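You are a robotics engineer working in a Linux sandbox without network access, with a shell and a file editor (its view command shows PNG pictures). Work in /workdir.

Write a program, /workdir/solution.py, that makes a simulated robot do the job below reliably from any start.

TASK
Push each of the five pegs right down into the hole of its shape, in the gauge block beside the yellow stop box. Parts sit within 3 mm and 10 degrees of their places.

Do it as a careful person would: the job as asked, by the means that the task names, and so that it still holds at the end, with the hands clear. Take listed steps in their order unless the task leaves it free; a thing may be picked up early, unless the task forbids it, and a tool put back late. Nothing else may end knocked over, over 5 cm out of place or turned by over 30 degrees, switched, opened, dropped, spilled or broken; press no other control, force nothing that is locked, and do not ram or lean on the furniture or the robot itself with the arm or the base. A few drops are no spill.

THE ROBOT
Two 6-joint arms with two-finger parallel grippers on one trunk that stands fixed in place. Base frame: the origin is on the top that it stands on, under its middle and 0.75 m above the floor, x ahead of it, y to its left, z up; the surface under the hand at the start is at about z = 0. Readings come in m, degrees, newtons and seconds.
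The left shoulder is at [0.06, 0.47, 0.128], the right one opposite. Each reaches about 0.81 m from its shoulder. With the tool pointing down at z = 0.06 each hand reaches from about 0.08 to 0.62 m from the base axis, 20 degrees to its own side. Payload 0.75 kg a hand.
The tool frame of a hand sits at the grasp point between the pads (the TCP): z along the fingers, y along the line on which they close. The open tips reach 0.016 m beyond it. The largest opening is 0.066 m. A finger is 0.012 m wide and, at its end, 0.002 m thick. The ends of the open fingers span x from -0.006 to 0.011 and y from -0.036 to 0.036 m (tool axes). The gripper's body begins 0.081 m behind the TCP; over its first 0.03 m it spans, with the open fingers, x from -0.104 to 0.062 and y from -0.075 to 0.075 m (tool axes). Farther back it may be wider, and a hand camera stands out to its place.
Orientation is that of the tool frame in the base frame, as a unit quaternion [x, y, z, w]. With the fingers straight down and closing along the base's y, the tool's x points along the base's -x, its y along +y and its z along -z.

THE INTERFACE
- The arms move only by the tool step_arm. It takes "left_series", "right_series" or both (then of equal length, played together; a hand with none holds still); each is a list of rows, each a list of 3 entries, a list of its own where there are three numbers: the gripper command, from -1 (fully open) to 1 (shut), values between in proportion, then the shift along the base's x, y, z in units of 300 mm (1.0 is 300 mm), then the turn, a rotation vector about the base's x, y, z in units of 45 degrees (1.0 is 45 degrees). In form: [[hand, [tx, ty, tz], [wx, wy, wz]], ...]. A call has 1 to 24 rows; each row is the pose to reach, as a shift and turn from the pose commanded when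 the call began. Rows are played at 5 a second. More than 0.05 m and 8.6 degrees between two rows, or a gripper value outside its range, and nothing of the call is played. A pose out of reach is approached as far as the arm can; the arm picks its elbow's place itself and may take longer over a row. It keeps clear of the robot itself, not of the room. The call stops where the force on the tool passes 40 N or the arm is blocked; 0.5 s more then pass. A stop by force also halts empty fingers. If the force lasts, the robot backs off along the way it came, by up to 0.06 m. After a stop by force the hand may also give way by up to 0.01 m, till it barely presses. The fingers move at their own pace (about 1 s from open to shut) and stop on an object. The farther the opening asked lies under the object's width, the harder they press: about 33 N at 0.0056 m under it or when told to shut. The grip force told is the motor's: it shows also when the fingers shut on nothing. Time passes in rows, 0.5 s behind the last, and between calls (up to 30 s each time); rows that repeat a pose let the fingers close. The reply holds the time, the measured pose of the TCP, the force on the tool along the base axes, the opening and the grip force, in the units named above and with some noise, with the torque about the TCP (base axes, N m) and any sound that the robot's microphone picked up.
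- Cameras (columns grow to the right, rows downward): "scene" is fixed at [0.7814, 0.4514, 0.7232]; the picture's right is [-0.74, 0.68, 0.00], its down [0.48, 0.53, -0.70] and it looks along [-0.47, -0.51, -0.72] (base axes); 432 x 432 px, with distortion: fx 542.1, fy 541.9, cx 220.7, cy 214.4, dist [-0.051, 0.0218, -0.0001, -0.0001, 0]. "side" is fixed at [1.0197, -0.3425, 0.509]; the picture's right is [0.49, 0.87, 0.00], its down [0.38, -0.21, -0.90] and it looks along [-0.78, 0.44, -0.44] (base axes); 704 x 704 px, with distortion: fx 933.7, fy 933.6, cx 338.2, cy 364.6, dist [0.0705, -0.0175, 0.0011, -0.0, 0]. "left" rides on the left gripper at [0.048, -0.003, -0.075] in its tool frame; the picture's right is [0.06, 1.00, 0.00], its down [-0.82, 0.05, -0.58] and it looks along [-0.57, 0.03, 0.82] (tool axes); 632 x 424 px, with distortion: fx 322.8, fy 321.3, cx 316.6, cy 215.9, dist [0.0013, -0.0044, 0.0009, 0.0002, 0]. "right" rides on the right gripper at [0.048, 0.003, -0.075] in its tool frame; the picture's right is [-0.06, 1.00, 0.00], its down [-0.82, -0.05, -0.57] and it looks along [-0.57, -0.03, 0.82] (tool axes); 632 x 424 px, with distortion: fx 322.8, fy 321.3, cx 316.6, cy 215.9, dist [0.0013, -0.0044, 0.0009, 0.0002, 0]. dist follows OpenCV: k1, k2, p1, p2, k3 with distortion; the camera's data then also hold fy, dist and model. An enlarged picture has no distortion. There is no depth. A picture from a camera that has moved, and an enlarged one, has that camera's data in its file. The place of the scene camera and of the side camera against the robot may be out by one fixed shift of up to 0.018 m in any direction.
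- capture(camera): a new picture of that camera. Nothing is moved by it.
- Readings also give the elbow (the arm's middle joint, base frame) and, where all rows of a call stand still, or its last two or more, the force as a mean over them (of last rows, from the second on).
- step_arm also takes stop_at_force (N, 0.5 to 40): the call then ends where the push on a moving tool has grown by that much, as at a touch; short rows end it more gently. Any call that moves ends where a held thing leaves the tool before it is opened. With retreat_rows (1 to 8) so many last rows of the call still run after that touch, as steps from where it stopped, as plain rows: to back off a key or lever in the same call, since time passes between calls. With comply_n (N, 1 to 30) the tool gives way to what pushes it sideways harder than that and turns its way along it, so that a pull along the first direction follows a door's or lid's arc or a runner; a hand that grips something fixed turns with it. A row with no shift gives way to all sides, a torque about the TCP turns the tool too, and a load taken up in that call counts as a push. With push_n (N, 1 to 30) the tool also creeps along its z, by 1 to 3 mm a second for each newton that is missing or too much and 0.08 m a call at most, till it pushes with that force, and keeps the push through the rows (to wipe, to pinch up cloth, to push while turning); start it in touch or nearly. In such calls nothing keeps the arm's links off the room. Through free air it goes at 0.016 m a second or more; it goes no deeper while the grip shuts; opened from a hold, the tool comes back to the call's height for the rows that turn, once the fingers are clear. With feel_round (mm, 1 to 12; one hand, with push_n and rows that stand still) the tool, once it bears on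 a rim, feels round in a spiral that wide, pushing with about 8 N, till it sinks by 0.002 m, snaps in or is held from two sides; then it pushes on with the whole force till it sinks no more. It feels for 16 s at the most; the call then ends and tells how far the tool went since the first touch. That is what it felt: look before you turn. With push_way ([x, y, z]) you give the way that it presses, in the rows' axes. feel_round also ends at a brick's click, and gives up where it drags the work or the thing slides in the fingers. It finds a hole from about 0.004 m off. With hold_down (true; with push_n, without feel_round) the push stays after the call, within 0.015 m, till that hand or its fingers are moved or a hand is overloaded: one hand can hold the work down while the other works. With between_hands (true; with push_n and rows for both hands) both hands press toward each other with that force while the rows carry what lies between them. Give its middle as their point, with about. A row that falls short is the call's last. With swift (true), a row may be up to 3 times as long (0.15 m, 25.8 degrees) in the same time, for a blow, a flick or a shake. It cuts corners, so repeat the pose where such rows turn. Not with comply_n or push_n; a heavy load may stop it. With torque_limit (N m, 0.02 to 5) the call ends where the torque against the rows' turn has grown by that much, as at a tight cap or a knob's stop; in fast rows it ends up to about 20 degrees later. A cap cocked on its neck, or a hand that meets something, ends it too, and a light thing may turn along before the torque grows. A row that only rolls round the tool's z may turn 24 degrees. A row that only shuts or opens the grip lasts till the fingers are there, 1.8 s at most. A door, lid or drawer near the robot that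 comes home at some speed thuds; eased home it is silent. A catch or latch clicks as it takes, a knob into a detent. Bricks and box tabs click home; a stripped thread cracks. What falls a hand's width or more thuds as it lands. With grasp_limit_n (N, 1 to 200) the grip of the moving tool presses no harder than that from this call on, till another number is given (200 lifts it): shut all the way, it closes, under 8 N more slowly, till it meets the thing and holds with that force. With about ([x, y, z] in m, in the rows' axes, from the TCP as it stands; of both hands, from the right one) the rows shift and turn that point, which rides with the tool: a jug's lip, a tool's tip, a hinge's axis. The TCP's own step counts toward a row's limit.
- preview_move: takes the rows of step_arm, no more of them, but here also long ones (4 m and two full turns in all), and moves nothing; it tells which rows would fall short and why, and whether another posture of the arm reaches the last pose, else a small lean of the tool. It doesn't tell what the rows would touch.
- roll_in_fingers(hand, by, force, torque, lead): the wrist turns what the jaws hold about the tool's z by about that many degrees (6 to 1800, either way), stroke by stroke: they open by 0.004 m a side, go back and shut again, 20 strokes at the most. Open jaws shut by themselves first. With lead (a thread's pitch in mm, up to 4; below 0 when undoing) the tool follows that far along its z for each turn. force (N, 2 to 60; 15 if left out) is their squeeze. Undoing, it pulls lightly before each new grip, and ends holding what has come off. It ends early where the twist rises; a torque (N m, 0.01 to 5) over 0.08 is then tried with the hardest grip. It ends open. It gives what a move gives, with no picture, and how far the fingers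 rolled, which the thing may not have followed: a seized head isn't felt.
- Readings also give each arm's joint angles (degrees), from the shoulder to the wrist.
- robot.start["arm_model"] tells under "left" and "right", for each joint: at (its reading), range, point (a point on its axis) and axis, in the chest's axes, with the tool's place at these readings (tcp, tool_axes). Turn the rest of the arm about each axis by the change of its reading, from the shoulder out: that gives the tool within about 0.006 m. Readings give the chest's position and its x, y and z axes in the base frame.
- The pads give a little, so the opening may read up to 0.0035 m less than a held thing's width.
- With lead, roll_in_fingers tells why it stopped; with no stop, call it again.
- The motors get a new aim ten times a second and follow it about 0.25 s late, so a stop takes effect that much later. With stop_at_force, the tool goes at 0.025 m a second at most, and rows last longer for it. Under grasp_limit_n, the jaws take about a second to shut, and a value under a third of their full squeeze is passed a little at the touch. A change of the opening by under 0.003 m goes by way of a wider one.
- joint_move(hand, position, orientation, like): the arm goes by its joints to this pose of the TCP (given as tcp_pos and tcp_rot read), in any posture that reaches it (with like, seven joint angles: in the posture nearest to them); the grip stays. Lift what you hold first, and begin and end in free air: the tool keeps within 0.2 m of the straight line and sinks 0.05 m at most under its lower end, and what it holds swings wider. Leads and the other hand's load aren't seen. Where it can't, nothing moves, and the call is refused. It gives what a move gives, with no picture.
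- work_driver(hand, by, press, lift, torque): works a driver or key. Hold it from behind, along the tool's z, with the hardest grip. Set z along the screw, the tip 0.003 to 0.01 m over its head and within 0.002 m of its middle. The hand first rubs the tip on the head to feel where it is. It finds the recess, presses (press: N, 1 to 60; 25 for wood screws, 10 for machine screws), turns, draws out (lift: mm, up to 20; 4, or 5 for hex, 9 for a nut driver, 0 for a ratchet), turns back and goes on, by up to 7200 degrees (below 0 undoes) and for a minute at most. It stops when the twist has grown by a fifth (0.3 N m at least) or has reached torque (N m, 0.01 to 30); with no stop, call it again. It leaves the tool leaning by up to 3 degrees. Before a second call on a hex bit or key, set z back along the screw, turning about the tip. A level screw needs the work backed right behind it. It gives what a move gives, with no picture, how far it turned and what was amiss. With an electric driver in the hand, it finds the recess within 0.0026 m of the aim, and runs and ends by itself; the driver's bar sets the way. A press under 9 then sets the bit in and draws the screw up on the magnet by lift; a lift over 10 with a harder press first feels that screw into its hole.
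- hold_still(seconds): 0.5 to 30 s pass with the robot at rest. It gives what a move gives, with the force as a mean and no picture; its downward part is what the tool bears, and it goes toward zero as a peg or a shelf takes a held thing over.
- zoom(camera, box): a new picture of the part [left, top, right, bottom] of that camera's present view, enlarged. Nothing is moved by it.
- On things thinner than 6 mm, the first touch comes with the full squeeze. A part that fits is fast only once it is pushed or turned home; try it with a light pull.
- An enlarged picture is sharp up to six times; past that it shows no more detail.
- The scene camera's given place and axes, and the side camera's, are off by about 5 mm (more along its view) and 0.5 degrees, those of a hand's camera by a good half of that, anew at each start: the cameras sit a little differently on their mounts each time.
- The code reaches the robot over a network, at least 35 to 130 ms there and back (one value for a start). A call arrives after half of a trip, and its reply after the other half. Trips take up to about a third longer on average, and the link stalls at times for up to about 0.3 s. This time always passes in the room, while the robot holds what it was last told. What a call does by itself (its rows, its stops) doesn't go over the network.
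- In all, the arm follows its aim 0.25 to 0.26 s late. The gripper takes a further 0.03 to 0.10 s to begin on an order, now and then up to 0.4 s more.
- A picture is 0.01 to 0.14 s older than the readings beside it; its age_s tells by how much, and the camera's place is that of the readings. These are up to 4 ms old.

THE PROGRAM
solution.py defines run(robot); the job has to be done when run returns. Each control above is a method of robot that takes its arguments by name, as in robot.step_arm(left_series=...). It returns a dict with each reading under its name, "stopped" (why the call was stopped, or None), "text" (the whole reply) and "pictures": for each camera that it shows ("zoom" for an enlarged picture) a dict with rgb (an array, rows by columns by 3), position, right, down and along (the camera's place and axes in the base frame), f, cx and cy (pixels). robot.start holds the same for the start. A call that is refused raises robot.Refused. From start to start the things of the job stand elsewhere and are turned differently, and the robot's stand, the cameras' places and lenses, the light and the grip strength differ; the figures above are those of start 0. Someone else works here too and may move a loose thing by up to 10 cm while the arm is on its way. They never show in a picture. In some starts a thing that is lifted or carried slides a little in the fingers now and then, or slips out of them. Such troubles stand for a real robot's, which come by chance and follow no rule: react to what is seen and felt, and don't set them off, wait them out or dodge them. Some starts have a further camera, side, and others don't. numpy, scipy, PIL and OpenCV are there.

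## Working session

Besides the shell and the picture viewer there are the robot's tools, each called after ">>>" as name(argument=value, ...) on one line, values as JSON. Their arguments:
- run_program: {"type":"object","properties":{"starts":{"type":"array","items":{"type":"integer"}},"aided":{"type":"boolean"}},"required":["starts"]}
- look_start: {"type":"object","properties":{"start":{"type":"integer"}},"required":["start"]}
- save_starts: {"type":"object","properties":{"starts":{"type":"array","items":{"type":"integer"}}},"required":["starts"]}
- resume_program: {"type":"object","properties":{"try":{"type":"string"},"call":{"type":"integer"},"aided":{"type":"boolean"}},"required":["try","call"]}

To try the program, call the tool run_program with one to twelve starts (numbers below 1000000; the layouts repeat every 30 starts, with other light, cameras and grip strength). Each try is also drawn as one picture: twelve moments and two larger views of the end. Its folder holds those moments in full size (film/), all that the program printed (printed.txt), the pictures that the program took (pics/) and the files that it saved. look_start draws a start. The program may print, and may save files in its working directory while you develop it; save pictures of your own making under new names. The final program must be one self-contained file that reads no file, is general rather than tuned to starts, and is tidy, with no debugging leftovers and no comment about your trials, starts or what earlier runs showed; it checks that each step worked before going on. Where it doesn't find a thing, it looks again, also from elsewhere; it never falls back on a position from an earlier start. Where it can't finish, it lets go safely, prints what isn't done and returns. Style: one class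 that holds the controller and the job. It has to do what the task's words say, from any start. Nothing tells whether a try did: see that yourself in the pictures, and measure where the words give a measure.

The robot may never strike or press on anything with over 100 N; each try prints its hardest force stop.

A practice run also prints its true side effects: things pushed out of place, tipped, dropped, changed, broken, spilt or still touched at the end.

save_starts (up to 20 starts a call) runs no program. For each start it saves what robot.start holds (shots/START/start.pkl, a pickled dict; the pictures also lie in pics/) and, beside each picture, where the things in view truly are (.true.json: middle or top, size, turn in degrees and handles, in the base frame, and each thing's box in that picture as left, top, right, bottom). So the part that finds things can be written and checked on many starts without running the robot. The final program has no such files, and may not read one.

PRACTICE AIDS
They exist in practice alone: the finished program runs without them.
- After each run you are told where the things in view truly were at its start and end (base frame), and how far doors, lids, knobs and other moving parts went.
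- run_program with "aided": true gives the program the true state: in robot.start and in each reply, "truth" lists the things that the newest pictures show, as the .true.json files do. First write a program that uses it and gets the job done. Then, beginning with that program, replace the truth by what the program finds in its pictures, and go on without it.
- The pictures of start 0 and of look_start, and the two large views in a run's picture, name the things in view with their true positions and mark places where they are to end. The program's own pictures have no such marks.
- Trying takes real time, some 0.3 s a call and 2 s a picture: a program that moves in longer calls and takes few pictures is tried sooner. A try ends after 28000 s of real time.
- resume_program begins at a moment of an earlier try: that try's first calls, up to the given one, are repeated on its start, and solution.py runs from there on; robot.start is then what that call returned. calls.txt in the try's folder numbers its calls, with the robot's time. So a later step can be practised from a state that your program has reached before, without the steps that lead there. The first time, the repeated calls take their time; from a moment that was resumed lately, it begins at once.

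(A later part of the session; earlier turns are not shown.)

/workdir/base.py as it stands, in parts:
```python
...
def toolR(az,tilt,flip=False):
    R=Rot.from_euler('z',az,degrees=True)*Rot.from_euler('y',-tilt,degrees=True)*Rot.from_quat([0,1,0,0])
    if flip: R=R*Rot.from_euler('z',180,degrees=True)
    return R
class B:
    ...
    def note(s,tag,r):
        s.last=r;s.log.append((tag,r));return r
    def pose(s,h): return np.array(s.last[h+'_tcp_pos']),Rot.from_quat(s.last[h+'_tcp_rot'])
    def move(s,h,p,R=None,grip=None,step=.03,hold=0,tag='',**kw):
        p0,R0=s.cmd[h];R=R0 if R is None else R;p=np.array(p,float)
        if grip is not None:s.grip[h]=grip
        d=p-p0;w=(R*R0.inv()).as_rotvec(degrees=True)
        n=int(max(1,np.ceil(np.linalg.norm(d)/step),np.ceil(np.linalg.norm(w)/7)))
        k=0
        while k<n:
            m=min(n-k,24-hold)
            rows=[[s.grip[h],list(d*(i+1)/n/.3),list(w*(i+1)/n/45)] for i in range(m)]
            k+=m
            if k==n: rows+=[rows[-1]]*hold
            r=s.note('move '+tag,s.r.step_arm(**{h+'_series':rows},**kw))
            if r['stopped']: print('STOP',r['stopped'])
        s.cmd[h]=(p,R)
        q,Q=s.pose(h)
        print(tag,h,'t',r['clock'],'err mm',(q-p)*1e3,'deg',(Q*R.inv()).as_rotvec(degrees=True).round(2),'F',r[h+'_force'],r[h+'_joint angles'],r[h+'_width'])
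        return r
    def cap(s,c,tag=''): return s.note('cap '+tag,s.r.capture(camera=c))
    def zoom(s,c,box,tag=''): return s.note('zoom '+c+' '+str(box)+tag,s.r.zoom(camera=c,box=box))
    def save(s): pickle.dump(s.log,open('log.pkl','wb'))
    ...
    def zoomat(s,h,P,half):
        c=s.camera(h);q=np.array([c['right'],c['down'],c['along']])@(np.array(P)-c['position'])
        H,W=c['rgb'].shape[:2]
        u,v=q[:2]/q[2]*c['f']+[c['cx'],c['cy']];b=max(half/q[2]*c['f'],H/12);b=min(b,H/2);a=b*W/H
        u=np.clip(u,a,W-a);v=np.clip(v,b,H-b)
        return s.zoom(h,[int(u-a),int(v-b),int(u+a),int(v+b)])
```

View /workdir/v/a.png

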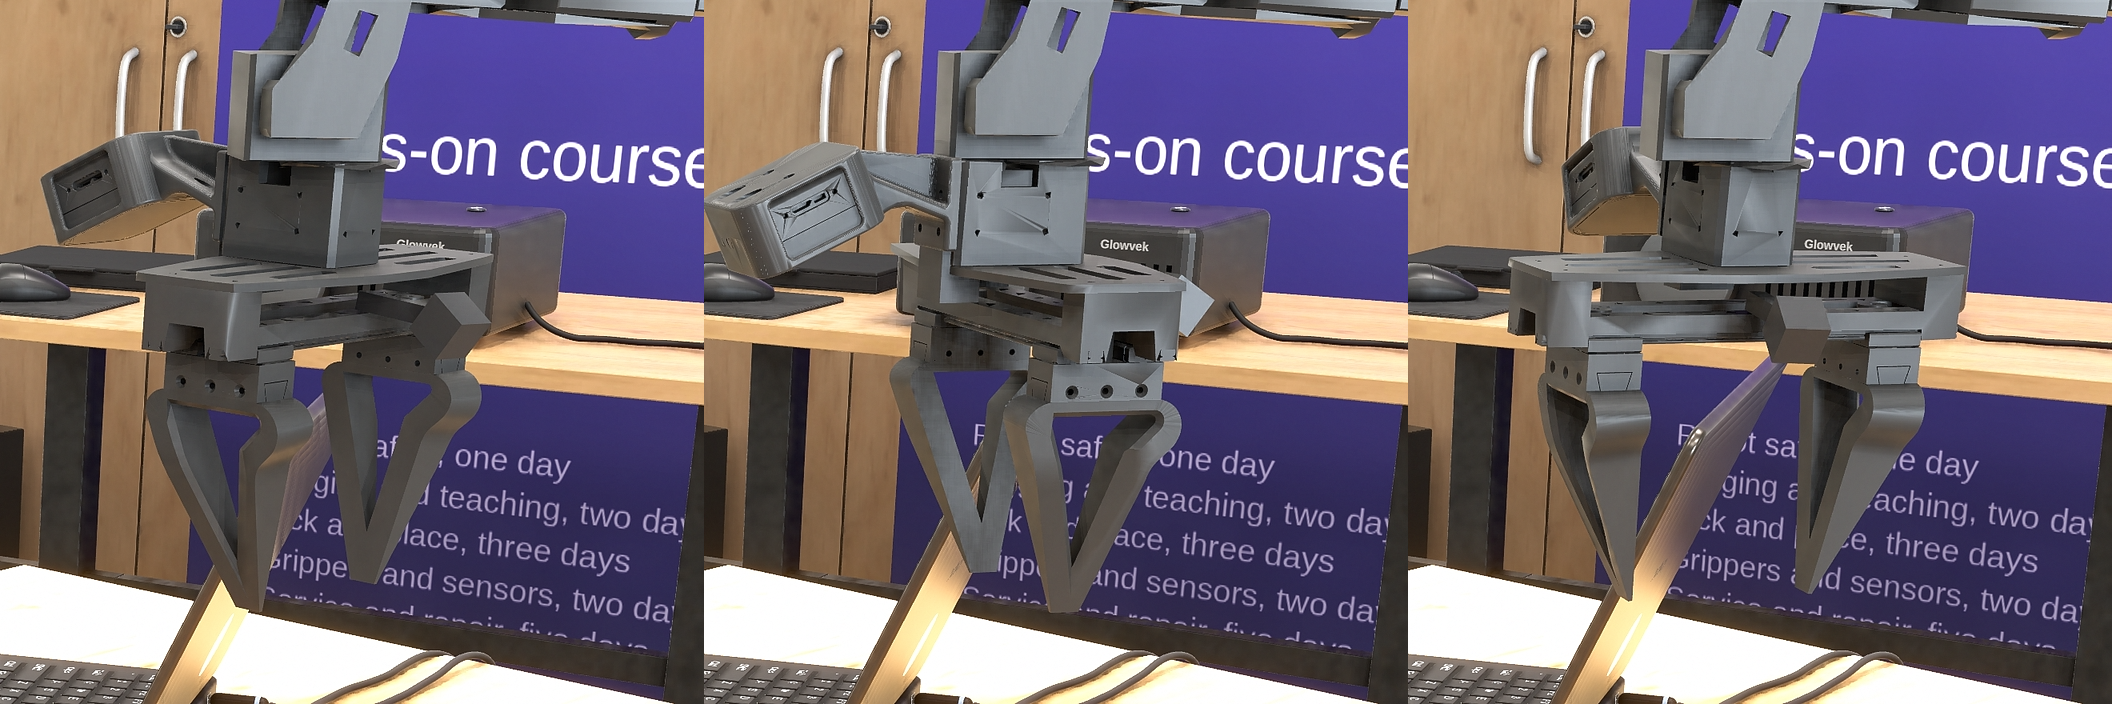

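```bash
cd /workdir; sed -i "s/        s.last=r;s.log.append((tag,r));return r/        s.last=r if 'clock' in r else s.last;s.log.append((tag,r));return r/; s/if r\['stopped'\]: print('STOP',r\['stopped'\])/if r['stopped'] or not r['text'].startswith('clock') or not r['text'].splitlines()[-1].startswith('chest'): print('STOP',r['stopped'],r['text'])/" base.py
cat base.py - > solution.py <<'E'
def run(robot):
    b=B(robot)
    T={t['name']:t for t in robot.start['truth']}
    b.move('right',[.25,-.3,.25],toolR(0,0),tag='park')
    g=T['gauge block'];a=np.radians(g['yaw']);u=np.array([np.cos(a),np.sin(a),0]);c=np.array(g['centre'])+[0,0,.012]
    b.move('left',[.42,.18,.2],toolR(-90,0))
    b.move('left',[.42,.18,.16],toolR(-170,-12))
    for k in range(2,-3,-1):
        P=c+u*.044*k
        b.move('left',P+[-.03,0,.05],toolR(-170,-12),hold=2)
        b.cap('left');b.zoomat('left',P,.03)
    b.move('left',c+[-.01,0,.16],toolR(-170,-12),hold=2);b.cap('left');b.zoomat('left',c,.09)
    for n in ['triangular','square','hexagonal','half-round','flat']:
        P=np.array(T[n+' peg']['centre']);b.zoomat('side',P,.04)
    # push on block
    b.move('left',[.42,.18,.2],toolR(-90,0))
    b.move('left',c+[-.05,-.01,.06],toolR(10,0),grip=1,hold=5)
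    b.move('left',c+[-.05,-.01,.008],hold=2);b.zoomat('side',c,.1)
    b.move('left',c+[-.022,-.01,.008],hold=2,step=.004);r=b.zoomat('side',c,.1);print(r['truth'])
    b.move('left',c+[-.05,-.01,.008],hold=2)
    b.move('left',c+[-.05,-.01,.15],hold=2)
    b.move('left',[.3,.3,.25],grip=-1)
    b.move('right',[.25,-.1,.2],toolR(0,-10))
    for n in ['triangular','square','hexagonal','half-round','flat']:
        P=np.array(T[n+' peg']['centre'])+[0,0,.0275]
        b.move('right',P+[.03,0,.05],toolR(0,-10),hold=2)
        b.cap('right');b.zoomat('right',P,.03)
    b.save()
E
```

```text
(no output)
```

>>> run_program(starts=[3], aided=true)

```text
start 3: the program ran to its end; ended at 48 s after 51 calls; force stops 0; side effects: none; picture: runs/005_start3/film.png
truly, at the start (base frame, m): gauge block middle [0.457, 0.139, 0.044], turned 101.0 degrees; triangular peg middle [0.214, -0.065, 0.028], turned -98.0 degrees; square peg middle [0.228, 0.095, 0.028], turned 171.0 degrees; hexagonal peg middle [0.219, -0.133, 0.028], turned 109.0 degrees; half-round peg middle [0.216, 0.001, 0.028], turned 77.0 degrees; flat peg middle [0.28, -0.05, 0.032], turned -90.0 degrees; yellow box stop release knob middle [0.427, 0.323, 0.124], turned to -0.0 degrees (shut 0.0, open 40.0); yellow box stop button middle [0.427, 0.323, 0.112], slid to -0.0 (shut 0.0, open 0.005); yellow stop box middle [0.427, 0.331, 0.073], turned -89.0 degrees; black practice cube middle [0.281, 0.335, 0.018], turned -89.0 degrees; peg rack middle [0.28, -0.05, 0.007], turned -90.0 degrees; green practice cube middle [0.243, 0.297, 0.018], turned -88.0 degrees; yellow practice cube middle [0.281, 0.373, 0.018], turned -91.0 degrees; blue practice cube middle [0.243, 0.335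, 0.018], turned -90.0 degrees; cube tray middle [0.262, 0.335, 0.008], turned -90.0 degrees; red practice cube middle [0.243, 0.373, 0.018], turned -92.0 degrees
truly, at the end (base frame, m): gauge block middle [0.457, 0.139, 0.044], turned 101.0 degrees; triangular peg middle [0.214, -0.065, 0.028], turned -98.0 degrees; square peg middle [0.228, 0.095, 0.028], turned 171.0 degrees; hexagonal peg middle [0.219, -0.133, 0.028], turned 109.0 degrees; half-round peg middle [0.216, 0.001, 0.028], turned 77.0 degrees; flat peg middle [0.28, -0.05, 0.032], turned -90.0 degrees; peg rack middle [0.28, -0.05, 0.007], turned -90.0 degrees; yellow box stop release knob middle [0.427, 0.323, 0.124], turned to -0.0 degrees (shut 0.0, open 40.0); yellow box stop button middle [0.427, 0.323, 0.112], slid to -0.0 (shut 0.0, open 0.005); yellow stop box middle [0.427, 0.331, 0.073], turned -89.0 degrees; black practice cube middle [0.281, 0.335, 0.018], turned -89.0 degrees; green practice cube middle [0.243, 0.297, 0.018], turned -88.0 degrees; blue practice cube middle [0.243, 0.335, 0.018], turned -90.0 degrees; yellow practice cube middle [0.281, 0.373, 0.018], turned -91.0 degrees; red practice cube middle [0.243, 0.373, 0.018], turned -92.0 degrees; cube tray middle [0.262, 0.335, 0.008], turned -90.0 degrees
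truly, parts that move: yellow box stop release knob turns from 0 (shut) to 40 (open) degrees: -0 at the start, -0 to -0 on the way, -0 at the end; yellow box stop button slides from 0 (shut) to 5 (open) mm: -0 at the start, -0 to -0 on the way, -0 at the end
13]}, {'name': 'yellow box stop button', 'centre': [0.427, 0.323, 0.112], 'handles': [[0.427, 0.323, 0.128]], 'moves': 'slides', 'axis': [0.0, 0.0, -1.0], 'now': -0.0, 'shut_open': [0.0, 0.005]}, {'name': 'yellow box stop release knob', 'centre': [0.427, 0.323, 0.124], 'handles': [[0.427, 0.323, 0.124]], 'moves': 'turns', 'axis': [0.0, 0.0, -1.0], 'pivot': [0.427, 0.323, 0.1], 'now': -0.0, 'shut_open': [0.0, 40.0]}, {'name': 'hex key', 'centre': [0.245, 0.19, 0.003], 'size': [0.095, 0.036, 0.005], 'yaw': -86.0, 'tilt': 0, 'foot_top_z': [0.0, 0.005], 'handles': [[0.229, 0.198, 0.003]]}, {'name': 'peg rack', 'centre': [0.28, -0.05, 0.007], 'size': [0.26, 0.05, 0.014], 'yaw': -90.0, 'tilt': 0, 'foot_top_z': [0.0, 0.014]}, {'name': 'green practice cube', 'centre': [0.243, 0.297, 0.018], 'size': [0.03, 0.03, 0.03], 'yaw': -88.0, 'tilt': 0, 'foot_top_z': [0.003, 0.033]}, {'name': 'black practice cube', 'centre': [0.281, 0.335, 0.018], 'size': [0.03, 0.03, 0.03], 'yaw': -89.0, 'tilt': 0, 'foot_top_z': [0.003, 0.033]}, {'name': 'cube tray', 'centre': [0.262, 0.335, 0.008], 'size': [0.122, 0.084, 0.016], 'yaw': -90.0, 'tilt': 0, 'foot_top_z': [0.0, 0.016]}, {'name': 'blue practice cube', 'centre': [0.243, 0.335, 0.018], 'size': [0.03, 0.03, 0.03], 'yaw': -90.0, 'tilt': 0, 'foot_top_z': [0.003, 0.033]}]
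 left t 31.5 err mm [ -2.7   3.6 -16. ] deg [ 1.28  1.15 -0.13] F [10.7, -10.5, -1.3] [44.4, 31.3, 0.0, 79.2, 0.0, 71.1, 54.3] 0.0
 left t 33.5 err mm [  0.1   0.2 -17.3] deg [ 1.28  1.15 -0.13] F [-2.3, 3.8, -6.5] [44.5, 27.9, 0.0, 57.7, 0.0, 96.1, 54.3] 0.0
 left t 35.4 err mm [ 3.9 -3.6 -1.8] deg [ 0.33  0.14 -0.13] F [7.0, -5.4, 3.9] [35.6, -11.1, 0.0, 98.4, -0.2, 93.0, 45.4] 0.0656
 right t 37.4 err mm [-1.2 -5.9  5.3] deg [ 0.31 -0.36 -0.37] F [-5.4, -10.6, -6.2] [58.5, 13.0, 0.0, 77.9, 8.4, 93.8, 59.0] 0.0661
 right t 39.1 err mm [-1.1 -2.9 10.5] deg [ 1.02 -0.6  -0.2 ] F [1.0, 2.8, 5.0] [61.6, 20.8, 0.0, 83.5, 8.9, 79.4, 59.8] 0.0661
 right t 41.1 err mm [ -3.1 -31.9   3. ] deg [ 0.44 -0.24 -0.27] F [-4.4, -10.9, -0.7] [66.7, 59.0, 0.0, 16.7, 9.6, 107.5, 69.6] 0.0661
 right t 44.0 err mm [ -4.6 -28.9  -1.2] deg [-0.25  0.55 -0.21] F [7.0, 10.3, 0.5] [54.4, 8.5, 0.0, 104.2, 8.8, 74.0, 51.7] 0.0661
 right t 46.0 err mm [ -3.3 -33.5   4.4] deg [ 0.55 -0.24 -0.28] F [-6.1, -13.6, -2.7] [63.6, 27.7, 0.0, 73.6, 9.0, 82.6, 62.3] 0.0661
 right t 47.7 err mm [ -4.7 -29.3  -9.7] deg [-0.49  0.67 -0.3 ] F [9.4, 12.4, 0.3] [54.2, 27.6, 0.0, 76.0, 8.5, 83.2, 53.0] 0.0661
```

```bash
cd /workdir; cut -c1-330 runs/005_start3/printed.txt; ls runs/005_start3/pics | grep png | tr '\n' ' '; python3 -c "
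import cv2,glob,numpy as np
F=sorted(glob.glob('runs/005_start3/pics/*zoom.png'))
I=[cv2.imread(f) for f in F]
cv2.imwrite('v/a.png',np.vstack([np.hstack([cv2.resize(i,(632,424)) for i in I[k:k+3]]) for k in(0,3)]))
cv2.imwrite('v/b.png',np.vstack([np.hstack([cv2.resize(i,(500,500)) for i in (I[6:13]+I[6:7])[k:k+4]]) for k in(0,4)]))
cv2.imwrite('v/c.png',np.vstack([np.hstack([cv2.resize(i,(632,424)) for i in (I[13:]+I[13:14])[k:k+3]]) for k in(0,3)]))
"
```

```text
park right t 2.6 err mm [2.4 2.8 6.6] deg [0.57 0.11 0.  ] F [5.5, 5.3, 4.7] [41.5, -19.0, 0.0, 104.1, 0.5, 94.5, 41.5] 0.0661
 left t 5.9 err mm [-1.7  1.9 -1.2] deg [-0.    1.46  0.49] F [-10.5, 8.9, -6.6] [38.4, 21.2, 0.0, 66.4, 1.0, 93.6, -51.2] 0.0661
 left t 8.9 err mm [  0.6   0.7 -12.8] deg [1.99 2.72 0.74] F [10.2, -9.7, 2.9] [42.7, 18.5, 0.0, 81.0, -9.6, 76.7, -125.0] 0.0661
 left t 10.4 err mm [ -2.4088   0.4168 -10.6   ] deg [1.7  2.58 0.25] F [9.3, -6.5, -0.4] [39.2, 13.8, 0.0, 98.3, -9.8, 63.3, -126.7] 0.0661
 left t 11.9 err mm [-3.5044  3.2084 -0.8   ] deg [0.88 1.48 0.14] F [-8.2, 7.8, -2.2] [42.7, 18.0, 0.0, 90.2, -10.0, 66.4, -123.7] 0.0661
 left t 13.3 err mm [-2.5  3.3 -1.7] deg [0.88 1.48 0.14] F [-9.3, 10.1, -2.4] [45.8, 25.0, 0.0, 79.4, -10.1, 70.8, -121.3] 0.0661
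 left t 14.8 err mm [-2.5956  3.1916 -2.8   ] deg [0.88 1.48 0.14] F [-9.6, 12.8, -3.0] [48.6, 32.9, 0.0, 66.3, -10.1, 76.3, -119.5] 0.0661
 left t 16.3 err mm [-0.5912  3.1832 -3.8   ] deg [1.02 1.38 0.04] F [-12.0, 15.2, -3.8] [50.8, 43.2, 0.0, 48.2, -10.1, 84.5, -118.7] 0.0661
 left t 18.5 err mm [  1.7  -2.2 -19.1] deg [2.29 2.52 0.19] F [7.4, -6.6, -1.3] [44.3, 29.7, 0.0, 53.7, -9.6, 92.9, -126.5] 0.0661
 left t 21.9 err mm [  1.2  -1.2 -14.2] deg [ 1.13  2.27 -0.32] F [12.3, -10.8, 4.3] [38.7, 23.2, 0.0, 65.9, 0.5, 93.5, -51.6] 0.0661
 left t 26.5 err mm [-0.5  1.7  1.7] deg [-0.19 -0.48 -0.13] F [-1.1, 1.0, 2.4] [44.5, 26.6, 0.0, 73.3, -0.2, 79.6, 54.3] 0.0
 left t 27.9 err mm [-0.3  1.2  3.7] deg [-0.29 -0.6  -0.13] F [1.9, -1.4, 5.0] [44.5, 29.1, 0.0, 79.0, -0.2, 71.2, 54.4] 0.0
 left t 30.3 err mm [-6.9  2.1 -1.2] deg [ 0.21  0.25 -0.13] F [-15.4, 12.1, -0.2] [42.6, 33.1, 0.0, 73.3, 0.0, 74.0, 52.5] 0.0
[{'name': 'gauge block', 'centre': [0.457, 0.139, 0.044], 'size': [0.23, 0.056, 0.024], 'yaw': 101.0, 'tilt': 0, 'foot_top_z': [0.032, 0.056]}, {'name': 'triangular peg', 'centre': [0.214, -0.065, 0.028], 'size': [0.025, 0.029, 0.055], 'yaw': -98.0, 'tilt': 0, 'foot_top_z': [0.0, 0.055]}, {'name': 'square peg', 'centre': [0.228,
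 left t 31.5 err mm [ -2.7   3.6 -16. ] deg [ 1.28  1.15 -0.13] F [10.7, -10.5, -1.3] [44.4, 31.3, 0.0, 79.2, 0.0, 71.1, 54.3] 0.0
 left t 33.5 err mm [  0.1   0.2 -17.3] deg [ 1.28  1.15 -0.13] F [-2.3, 3.8, -6.5] [44.5, 27.9, 0.0, 57.7, 0.0, 96.1, 54.3] 0.0
 left t 35.4 err mm [ 3.9 -3.6 -1.8] deg [ 0.33  0.14 -0.13] F [7.0, -5.4, 3.9] [35.6, -11.1, 0.0, 98.4, -0.2, 93.0, 45.4] 0.0656
 right t 37.4 err mm [-1.2 -5.9  5.3] deg [ 0.31 -0.36 -0.37] F [-5.4, -10.6, -6.2] [58.5, 13.0, 0.0, 77.9, 8.4, 93.8, 59.0] 0.0661
 right t 39.1 err mm [-1.1 -2.9 10.5] deg [ 1.02 -0.6  -0.2 ] F [1.0, 2.8, 5.0] [61.6, 20.8, 0.0, 83.5, 8.9, 79.4, 59.8] 0.0661
 right t 41.1 err mm [ -3.1 -31.9   3. ] deg [ 0.44 -0.24 -0.27] F [-4.4, -10.9, -0.7] [66.7, 59.0, 0.0, 16.7, 9.6, 107.5, 69.6] 0.0661
 right t 44.0 err mm [ -4.6 -28.9  -1.2] deg [-0.25  0.55 -0.21] F [7.0, 10.3, 0.5] [54.4, 8.5, 0.0, 104.2, 8.8, 74.0, 51.7] 0.0661
 right t 46.0 err mm [ -3.3 -33.5   4.4] deg [ 0.55 -0.24 -0.28] F [-6.1, -13.6, -2.7] [63.6, 27.7, 0.0, 73.6, 9.0, 82.6, 62.3] 0.0661
 right t 47.7 err mm [ -4.7 -29.3  -9.7] deg [-0.49  0.67 -0.3 ] F [9.4, 12.4, 0.3] [54.2, 27.6, 0.0, 76.0, 8.5, 83.2, 53.0] 0.0661
000_left.png 000_right.png 000_scene.png 000_side.png 006_left.png 007_zoom.png 010_left.png 011_zoom.png 013_left.png 014_zoom.png 016_left.png 017_zoom.png 019_left.png 020_zoom.png 023_left.png 024_zoom.png 025_zoom.png 026_zoom.png 027_zoom.png 028_zoom.png 029_zoom.png 034_zoom.png 036_zoom.png 044_right.png 045_zoom.png 047_right.png 048_zoom.png 050_right.png 051_zoom.png 054_right.png 055_zoom.png 057_right.png 058_zoom.png 
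```

View /workdir/v/a.png

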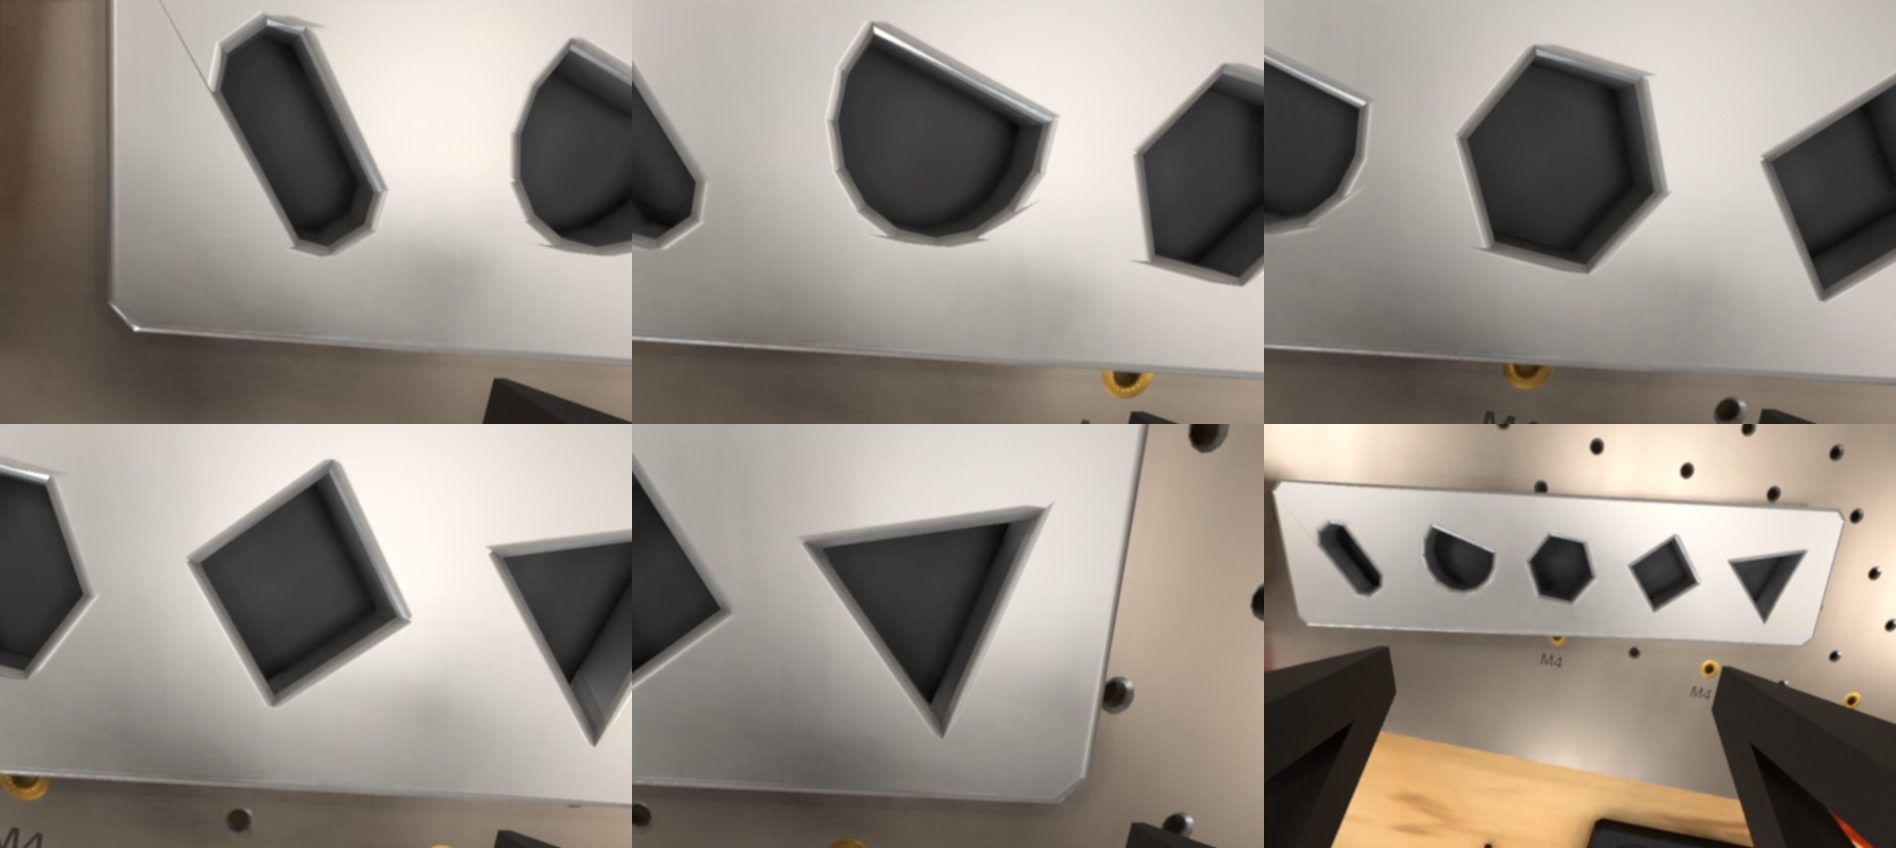

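View /workdir/v/b.png

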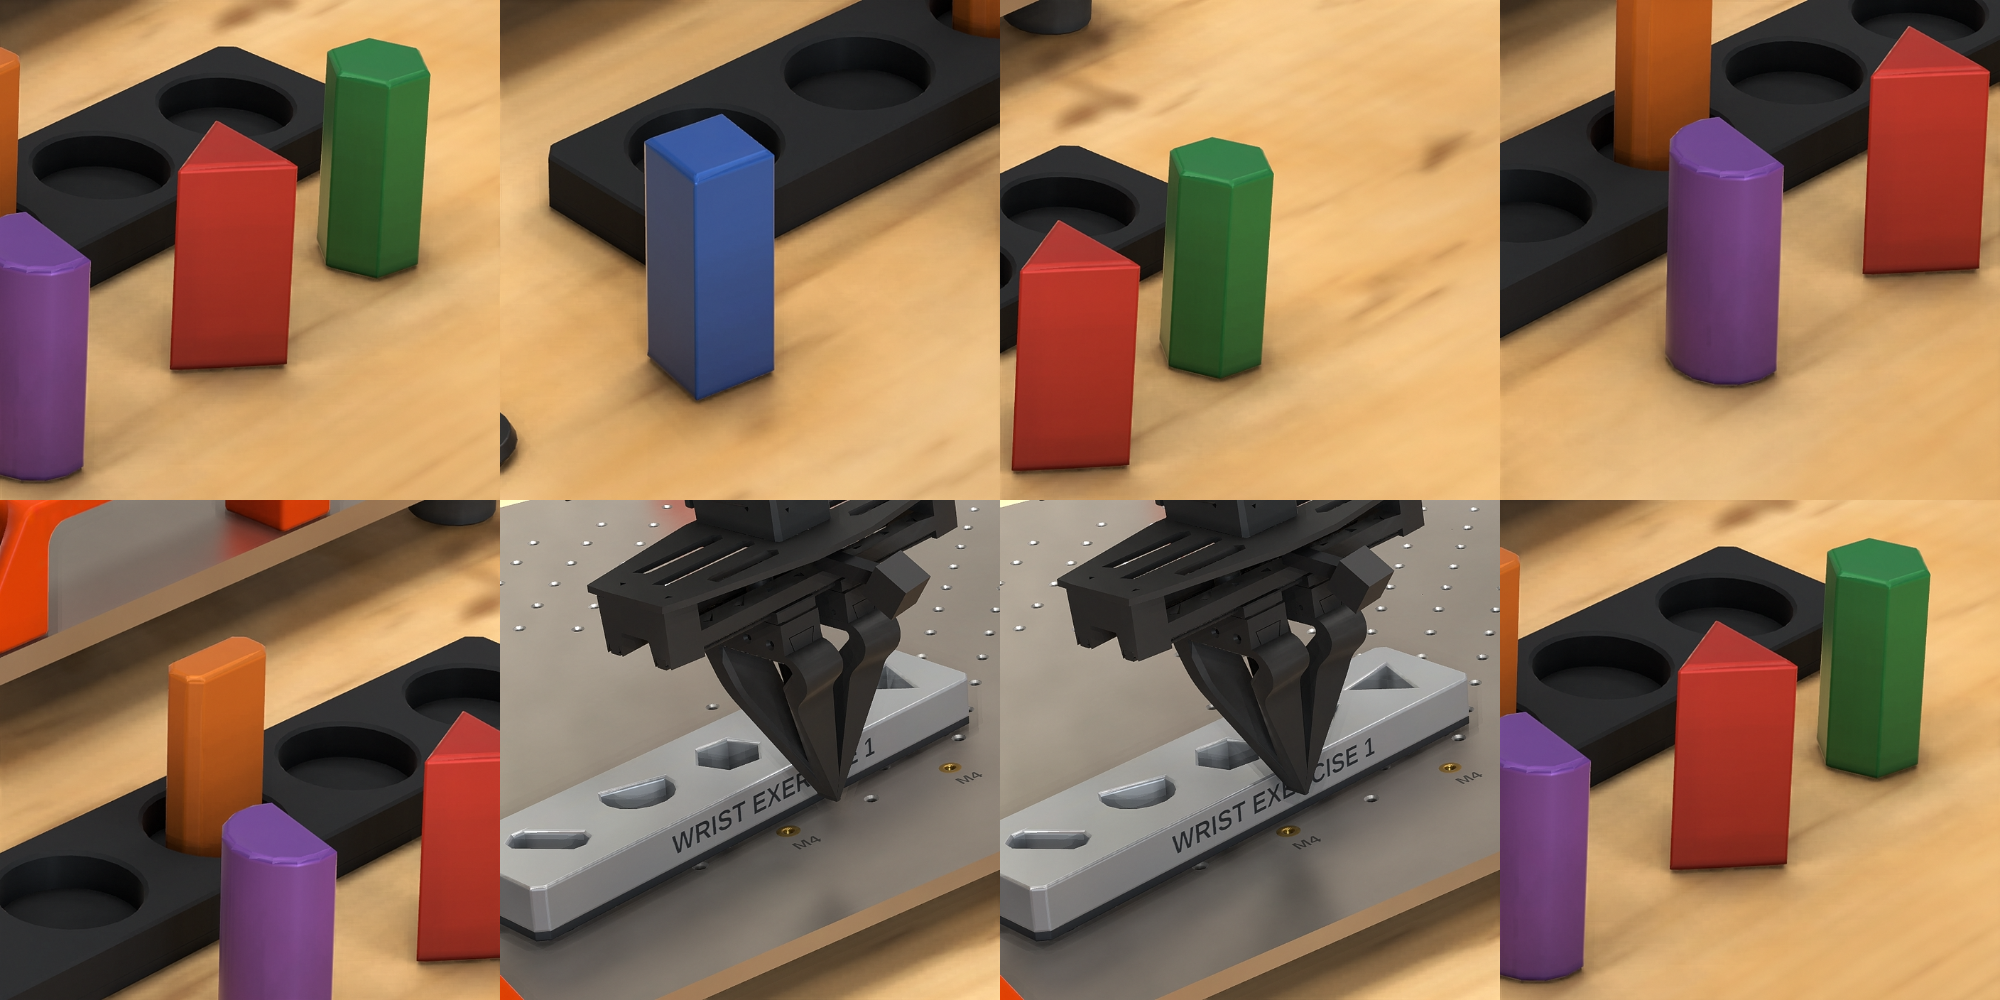

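View /workdir/v/c.png

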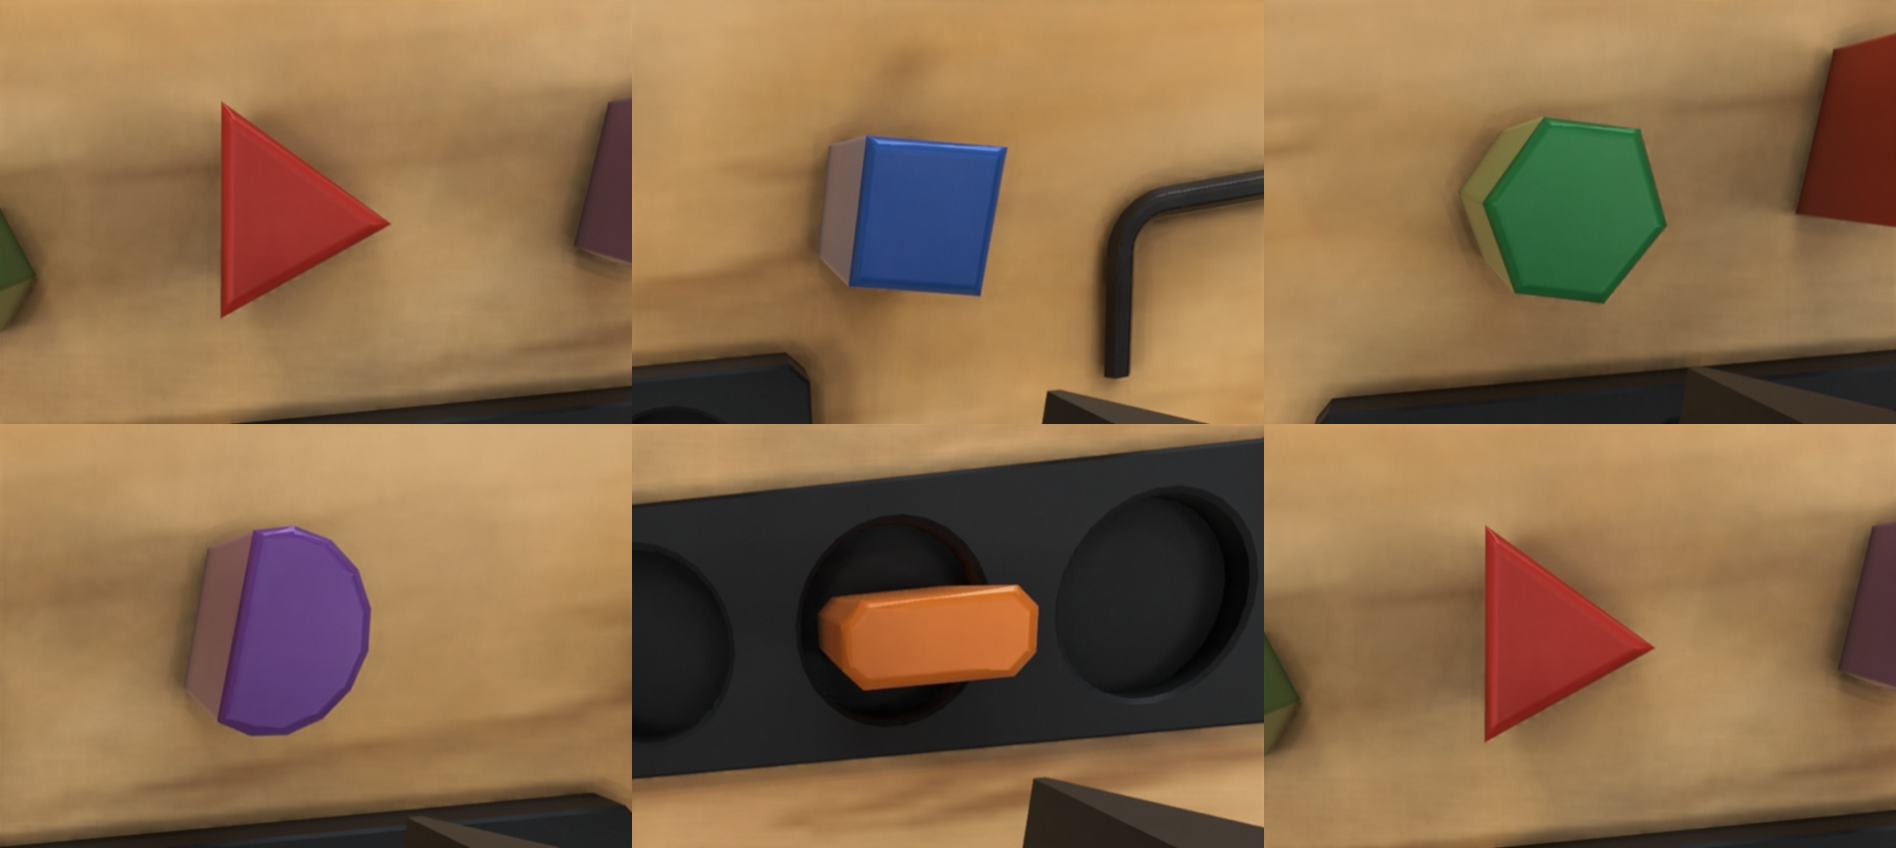

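```bash
cd /workdir; cat > a2.py <<'E'
import pickle,json
from base import *
from rect import proj
L=pickle.load(open('runs/005_start3/log.pkl','rb'))
Z=[r['pictures']['zoom'] for t,r in L if t.startswith('zoom')]
p=Z[5];im=p['rgb']
cv2.imwrite('v/a.png',cv2.resize(im[...,::-1],None,fx=3,fy=3,interpolation=cv2.INTER_CUBIC)[100:750])
print({k:v for k,v in p.items() if k!='rgb'},im.shape)
E
python3 a2.py
```

```text
{'position': array([0.4819, 0.1414, 0.2799]), 'right': array([ 0.2338, -0.9717, -0.035 ]), 'down': array([-0.8773, -0.2262,  0.4234]), 'along': array([-0.4192, -0.0682, -0.9053]), 'f': 497.8, 'cx': 303.8, 'cy': 335.9, 'age_s': 0.098} (421, 632, 3)
```

View /workdir/v/a.png

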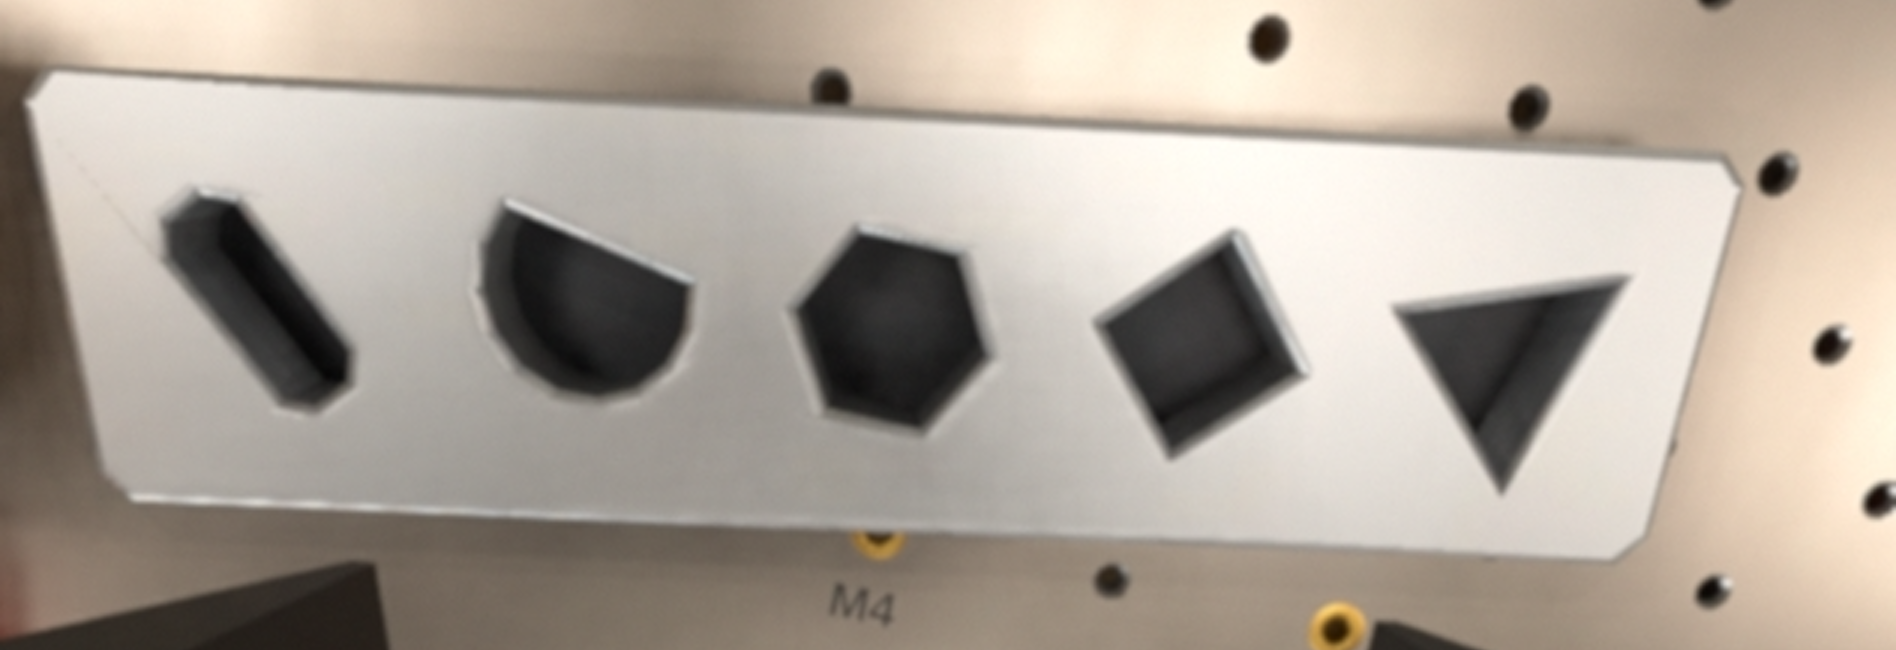

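```bash
cd /workdir; cat > a2.py <<'E'
import pickle,json
from base import *
from rect import proj
L=pickle.load(open('runs/005_start3/log.pkl','rb'))
Z=[r['pictures']['zoom'] for t,r in L if t.startswith('zoom')]
p=Z[5];im=p['rgb']
px=(np.array([(50,70),(27,100),(103,472),(130,499),(1615,562),(1646,535),(1742,187),(1725,155)])+[0,100]+.5)/3-.5
X=np.array([(112,-28),(115,-25),(115,25),(112,28),(-112,28),(-115,25),(-115,-25),(-112,-28)],float)
X=np.c_[X,-np.ones(8)*.7]
K=np.array([[p['f'],0,p['cx']],[0,p['f'],p['cy']],[0,0,1]])
ok,rv,tv=cv2.solvePnP(X,px,K,None)
print(cv2.projectPoints(X,rv,tv,K,None)[0][:,0]-px)
R=cv2.Rodrigues(rv)[0];C=-R.T@tv[:,0]
W=Rot.from_euler('z',101,degrees=True).as_matrix()
print('cam true',W@C+[457,139,56],'read',p['position']*1e3)
Rr=np.array([p['right'],p['down'],p['along']]).T
print('rot err',Rot.from_matrix(W@R.T@Rr.T).as_rotvec(degrees=True))
def back(uv,z=0):
    d=R.T@np.r_[(uv[0]-p['cx'])/p['f'],(uv[1]-p['cy'])/p['f'],1];return (C+d*(z-C[2])/d[2])[:2]
H={'tri':[(1390,303),(1635,274),(1502,498)],'sq':[(1092,322),(1239,226),(1312,374),(1171,463)],'hex':[(787,311),(859,222),(967,250),(997,357),(925,437),(818,412)],'D':[(504,197),(697,280),(690,335),(476,292)],'flat':[(160,217),(197,185),(243,197),(355,350),(353,385),(315,415),(277,405),(163,260)]}
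for k,v in H.items():
    P=np.array([back((np.array(a)+[0,100]+.5)/3-.5) for a in v]);m=P.mean(0)
    if k=='D':m=np.array([44,0])
    print(k,m,np.linalg.norm(P-m,axis=1).round(1),np.degrees(np.arctan2(*(P-m).T[::-1])).round(1))
u,v=np.meshgrid(np.arange(-120,120,.125),np.arange(32,-32,-.125))
m=cv2.projectPoints(np.stack([u,v,u*0],-1).reshape(-1,3),rv,tv,K,None)[0].reshape(*u.shape,2).astype(np.float32)
o=cv2.remap(im,m[...,0],m[...,1],cv2.INTER_CUBIC)[...,::-1].copy()
for k in range(-2,3):cv2.drawMarker(o,(960+k*44*8,256),(0,0,255),thickness=1)
cv2.imwrite('v/a.png',o)
E
python3 a2.py
```

```text
[[-1.0142 -0.5603]
 [ 0.6387 -2.2619]
 [ 1.366   2.4129]
 [ 0.603   0.5604]
 [ 0.4822  0.2903]
 [-1.6617  3.0533]
 [-0.5208 -2.4705]
 [ 0.154  -0.3503]]
cam true [483.098  145.5037 281.0686] read [481.9 141.4 279.9]
rot err [-3.3111  2.0281  0.0798]
tri [-88.3367  -0.3655] [19.9 19.4 19.6] [ -20.6 -140.9  100.3]
sq [-44.2361  -0.2042] [16.5 16.3 16.4 16.3] [ -9.9 -99.7 170.2  80.8]
hex [ 0.1672 -0.3003] [15.1 15.  15.  15.3 15.  15.2] [  -8.8  -70.2 -131.3  170.5  110.8   47.2]
D [44  0] [18.1 17.5 15.3 14.7] [ -58.4 -159.6  175.6  -12.5]
flat [88.6145 -0.2867] [15.8 15.9 13.5 13.7 15.5 15.7 13.5 13.3] [-42.  -67.8 -89.7 156.2 138.5 111.   91.6 -22.7]
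```

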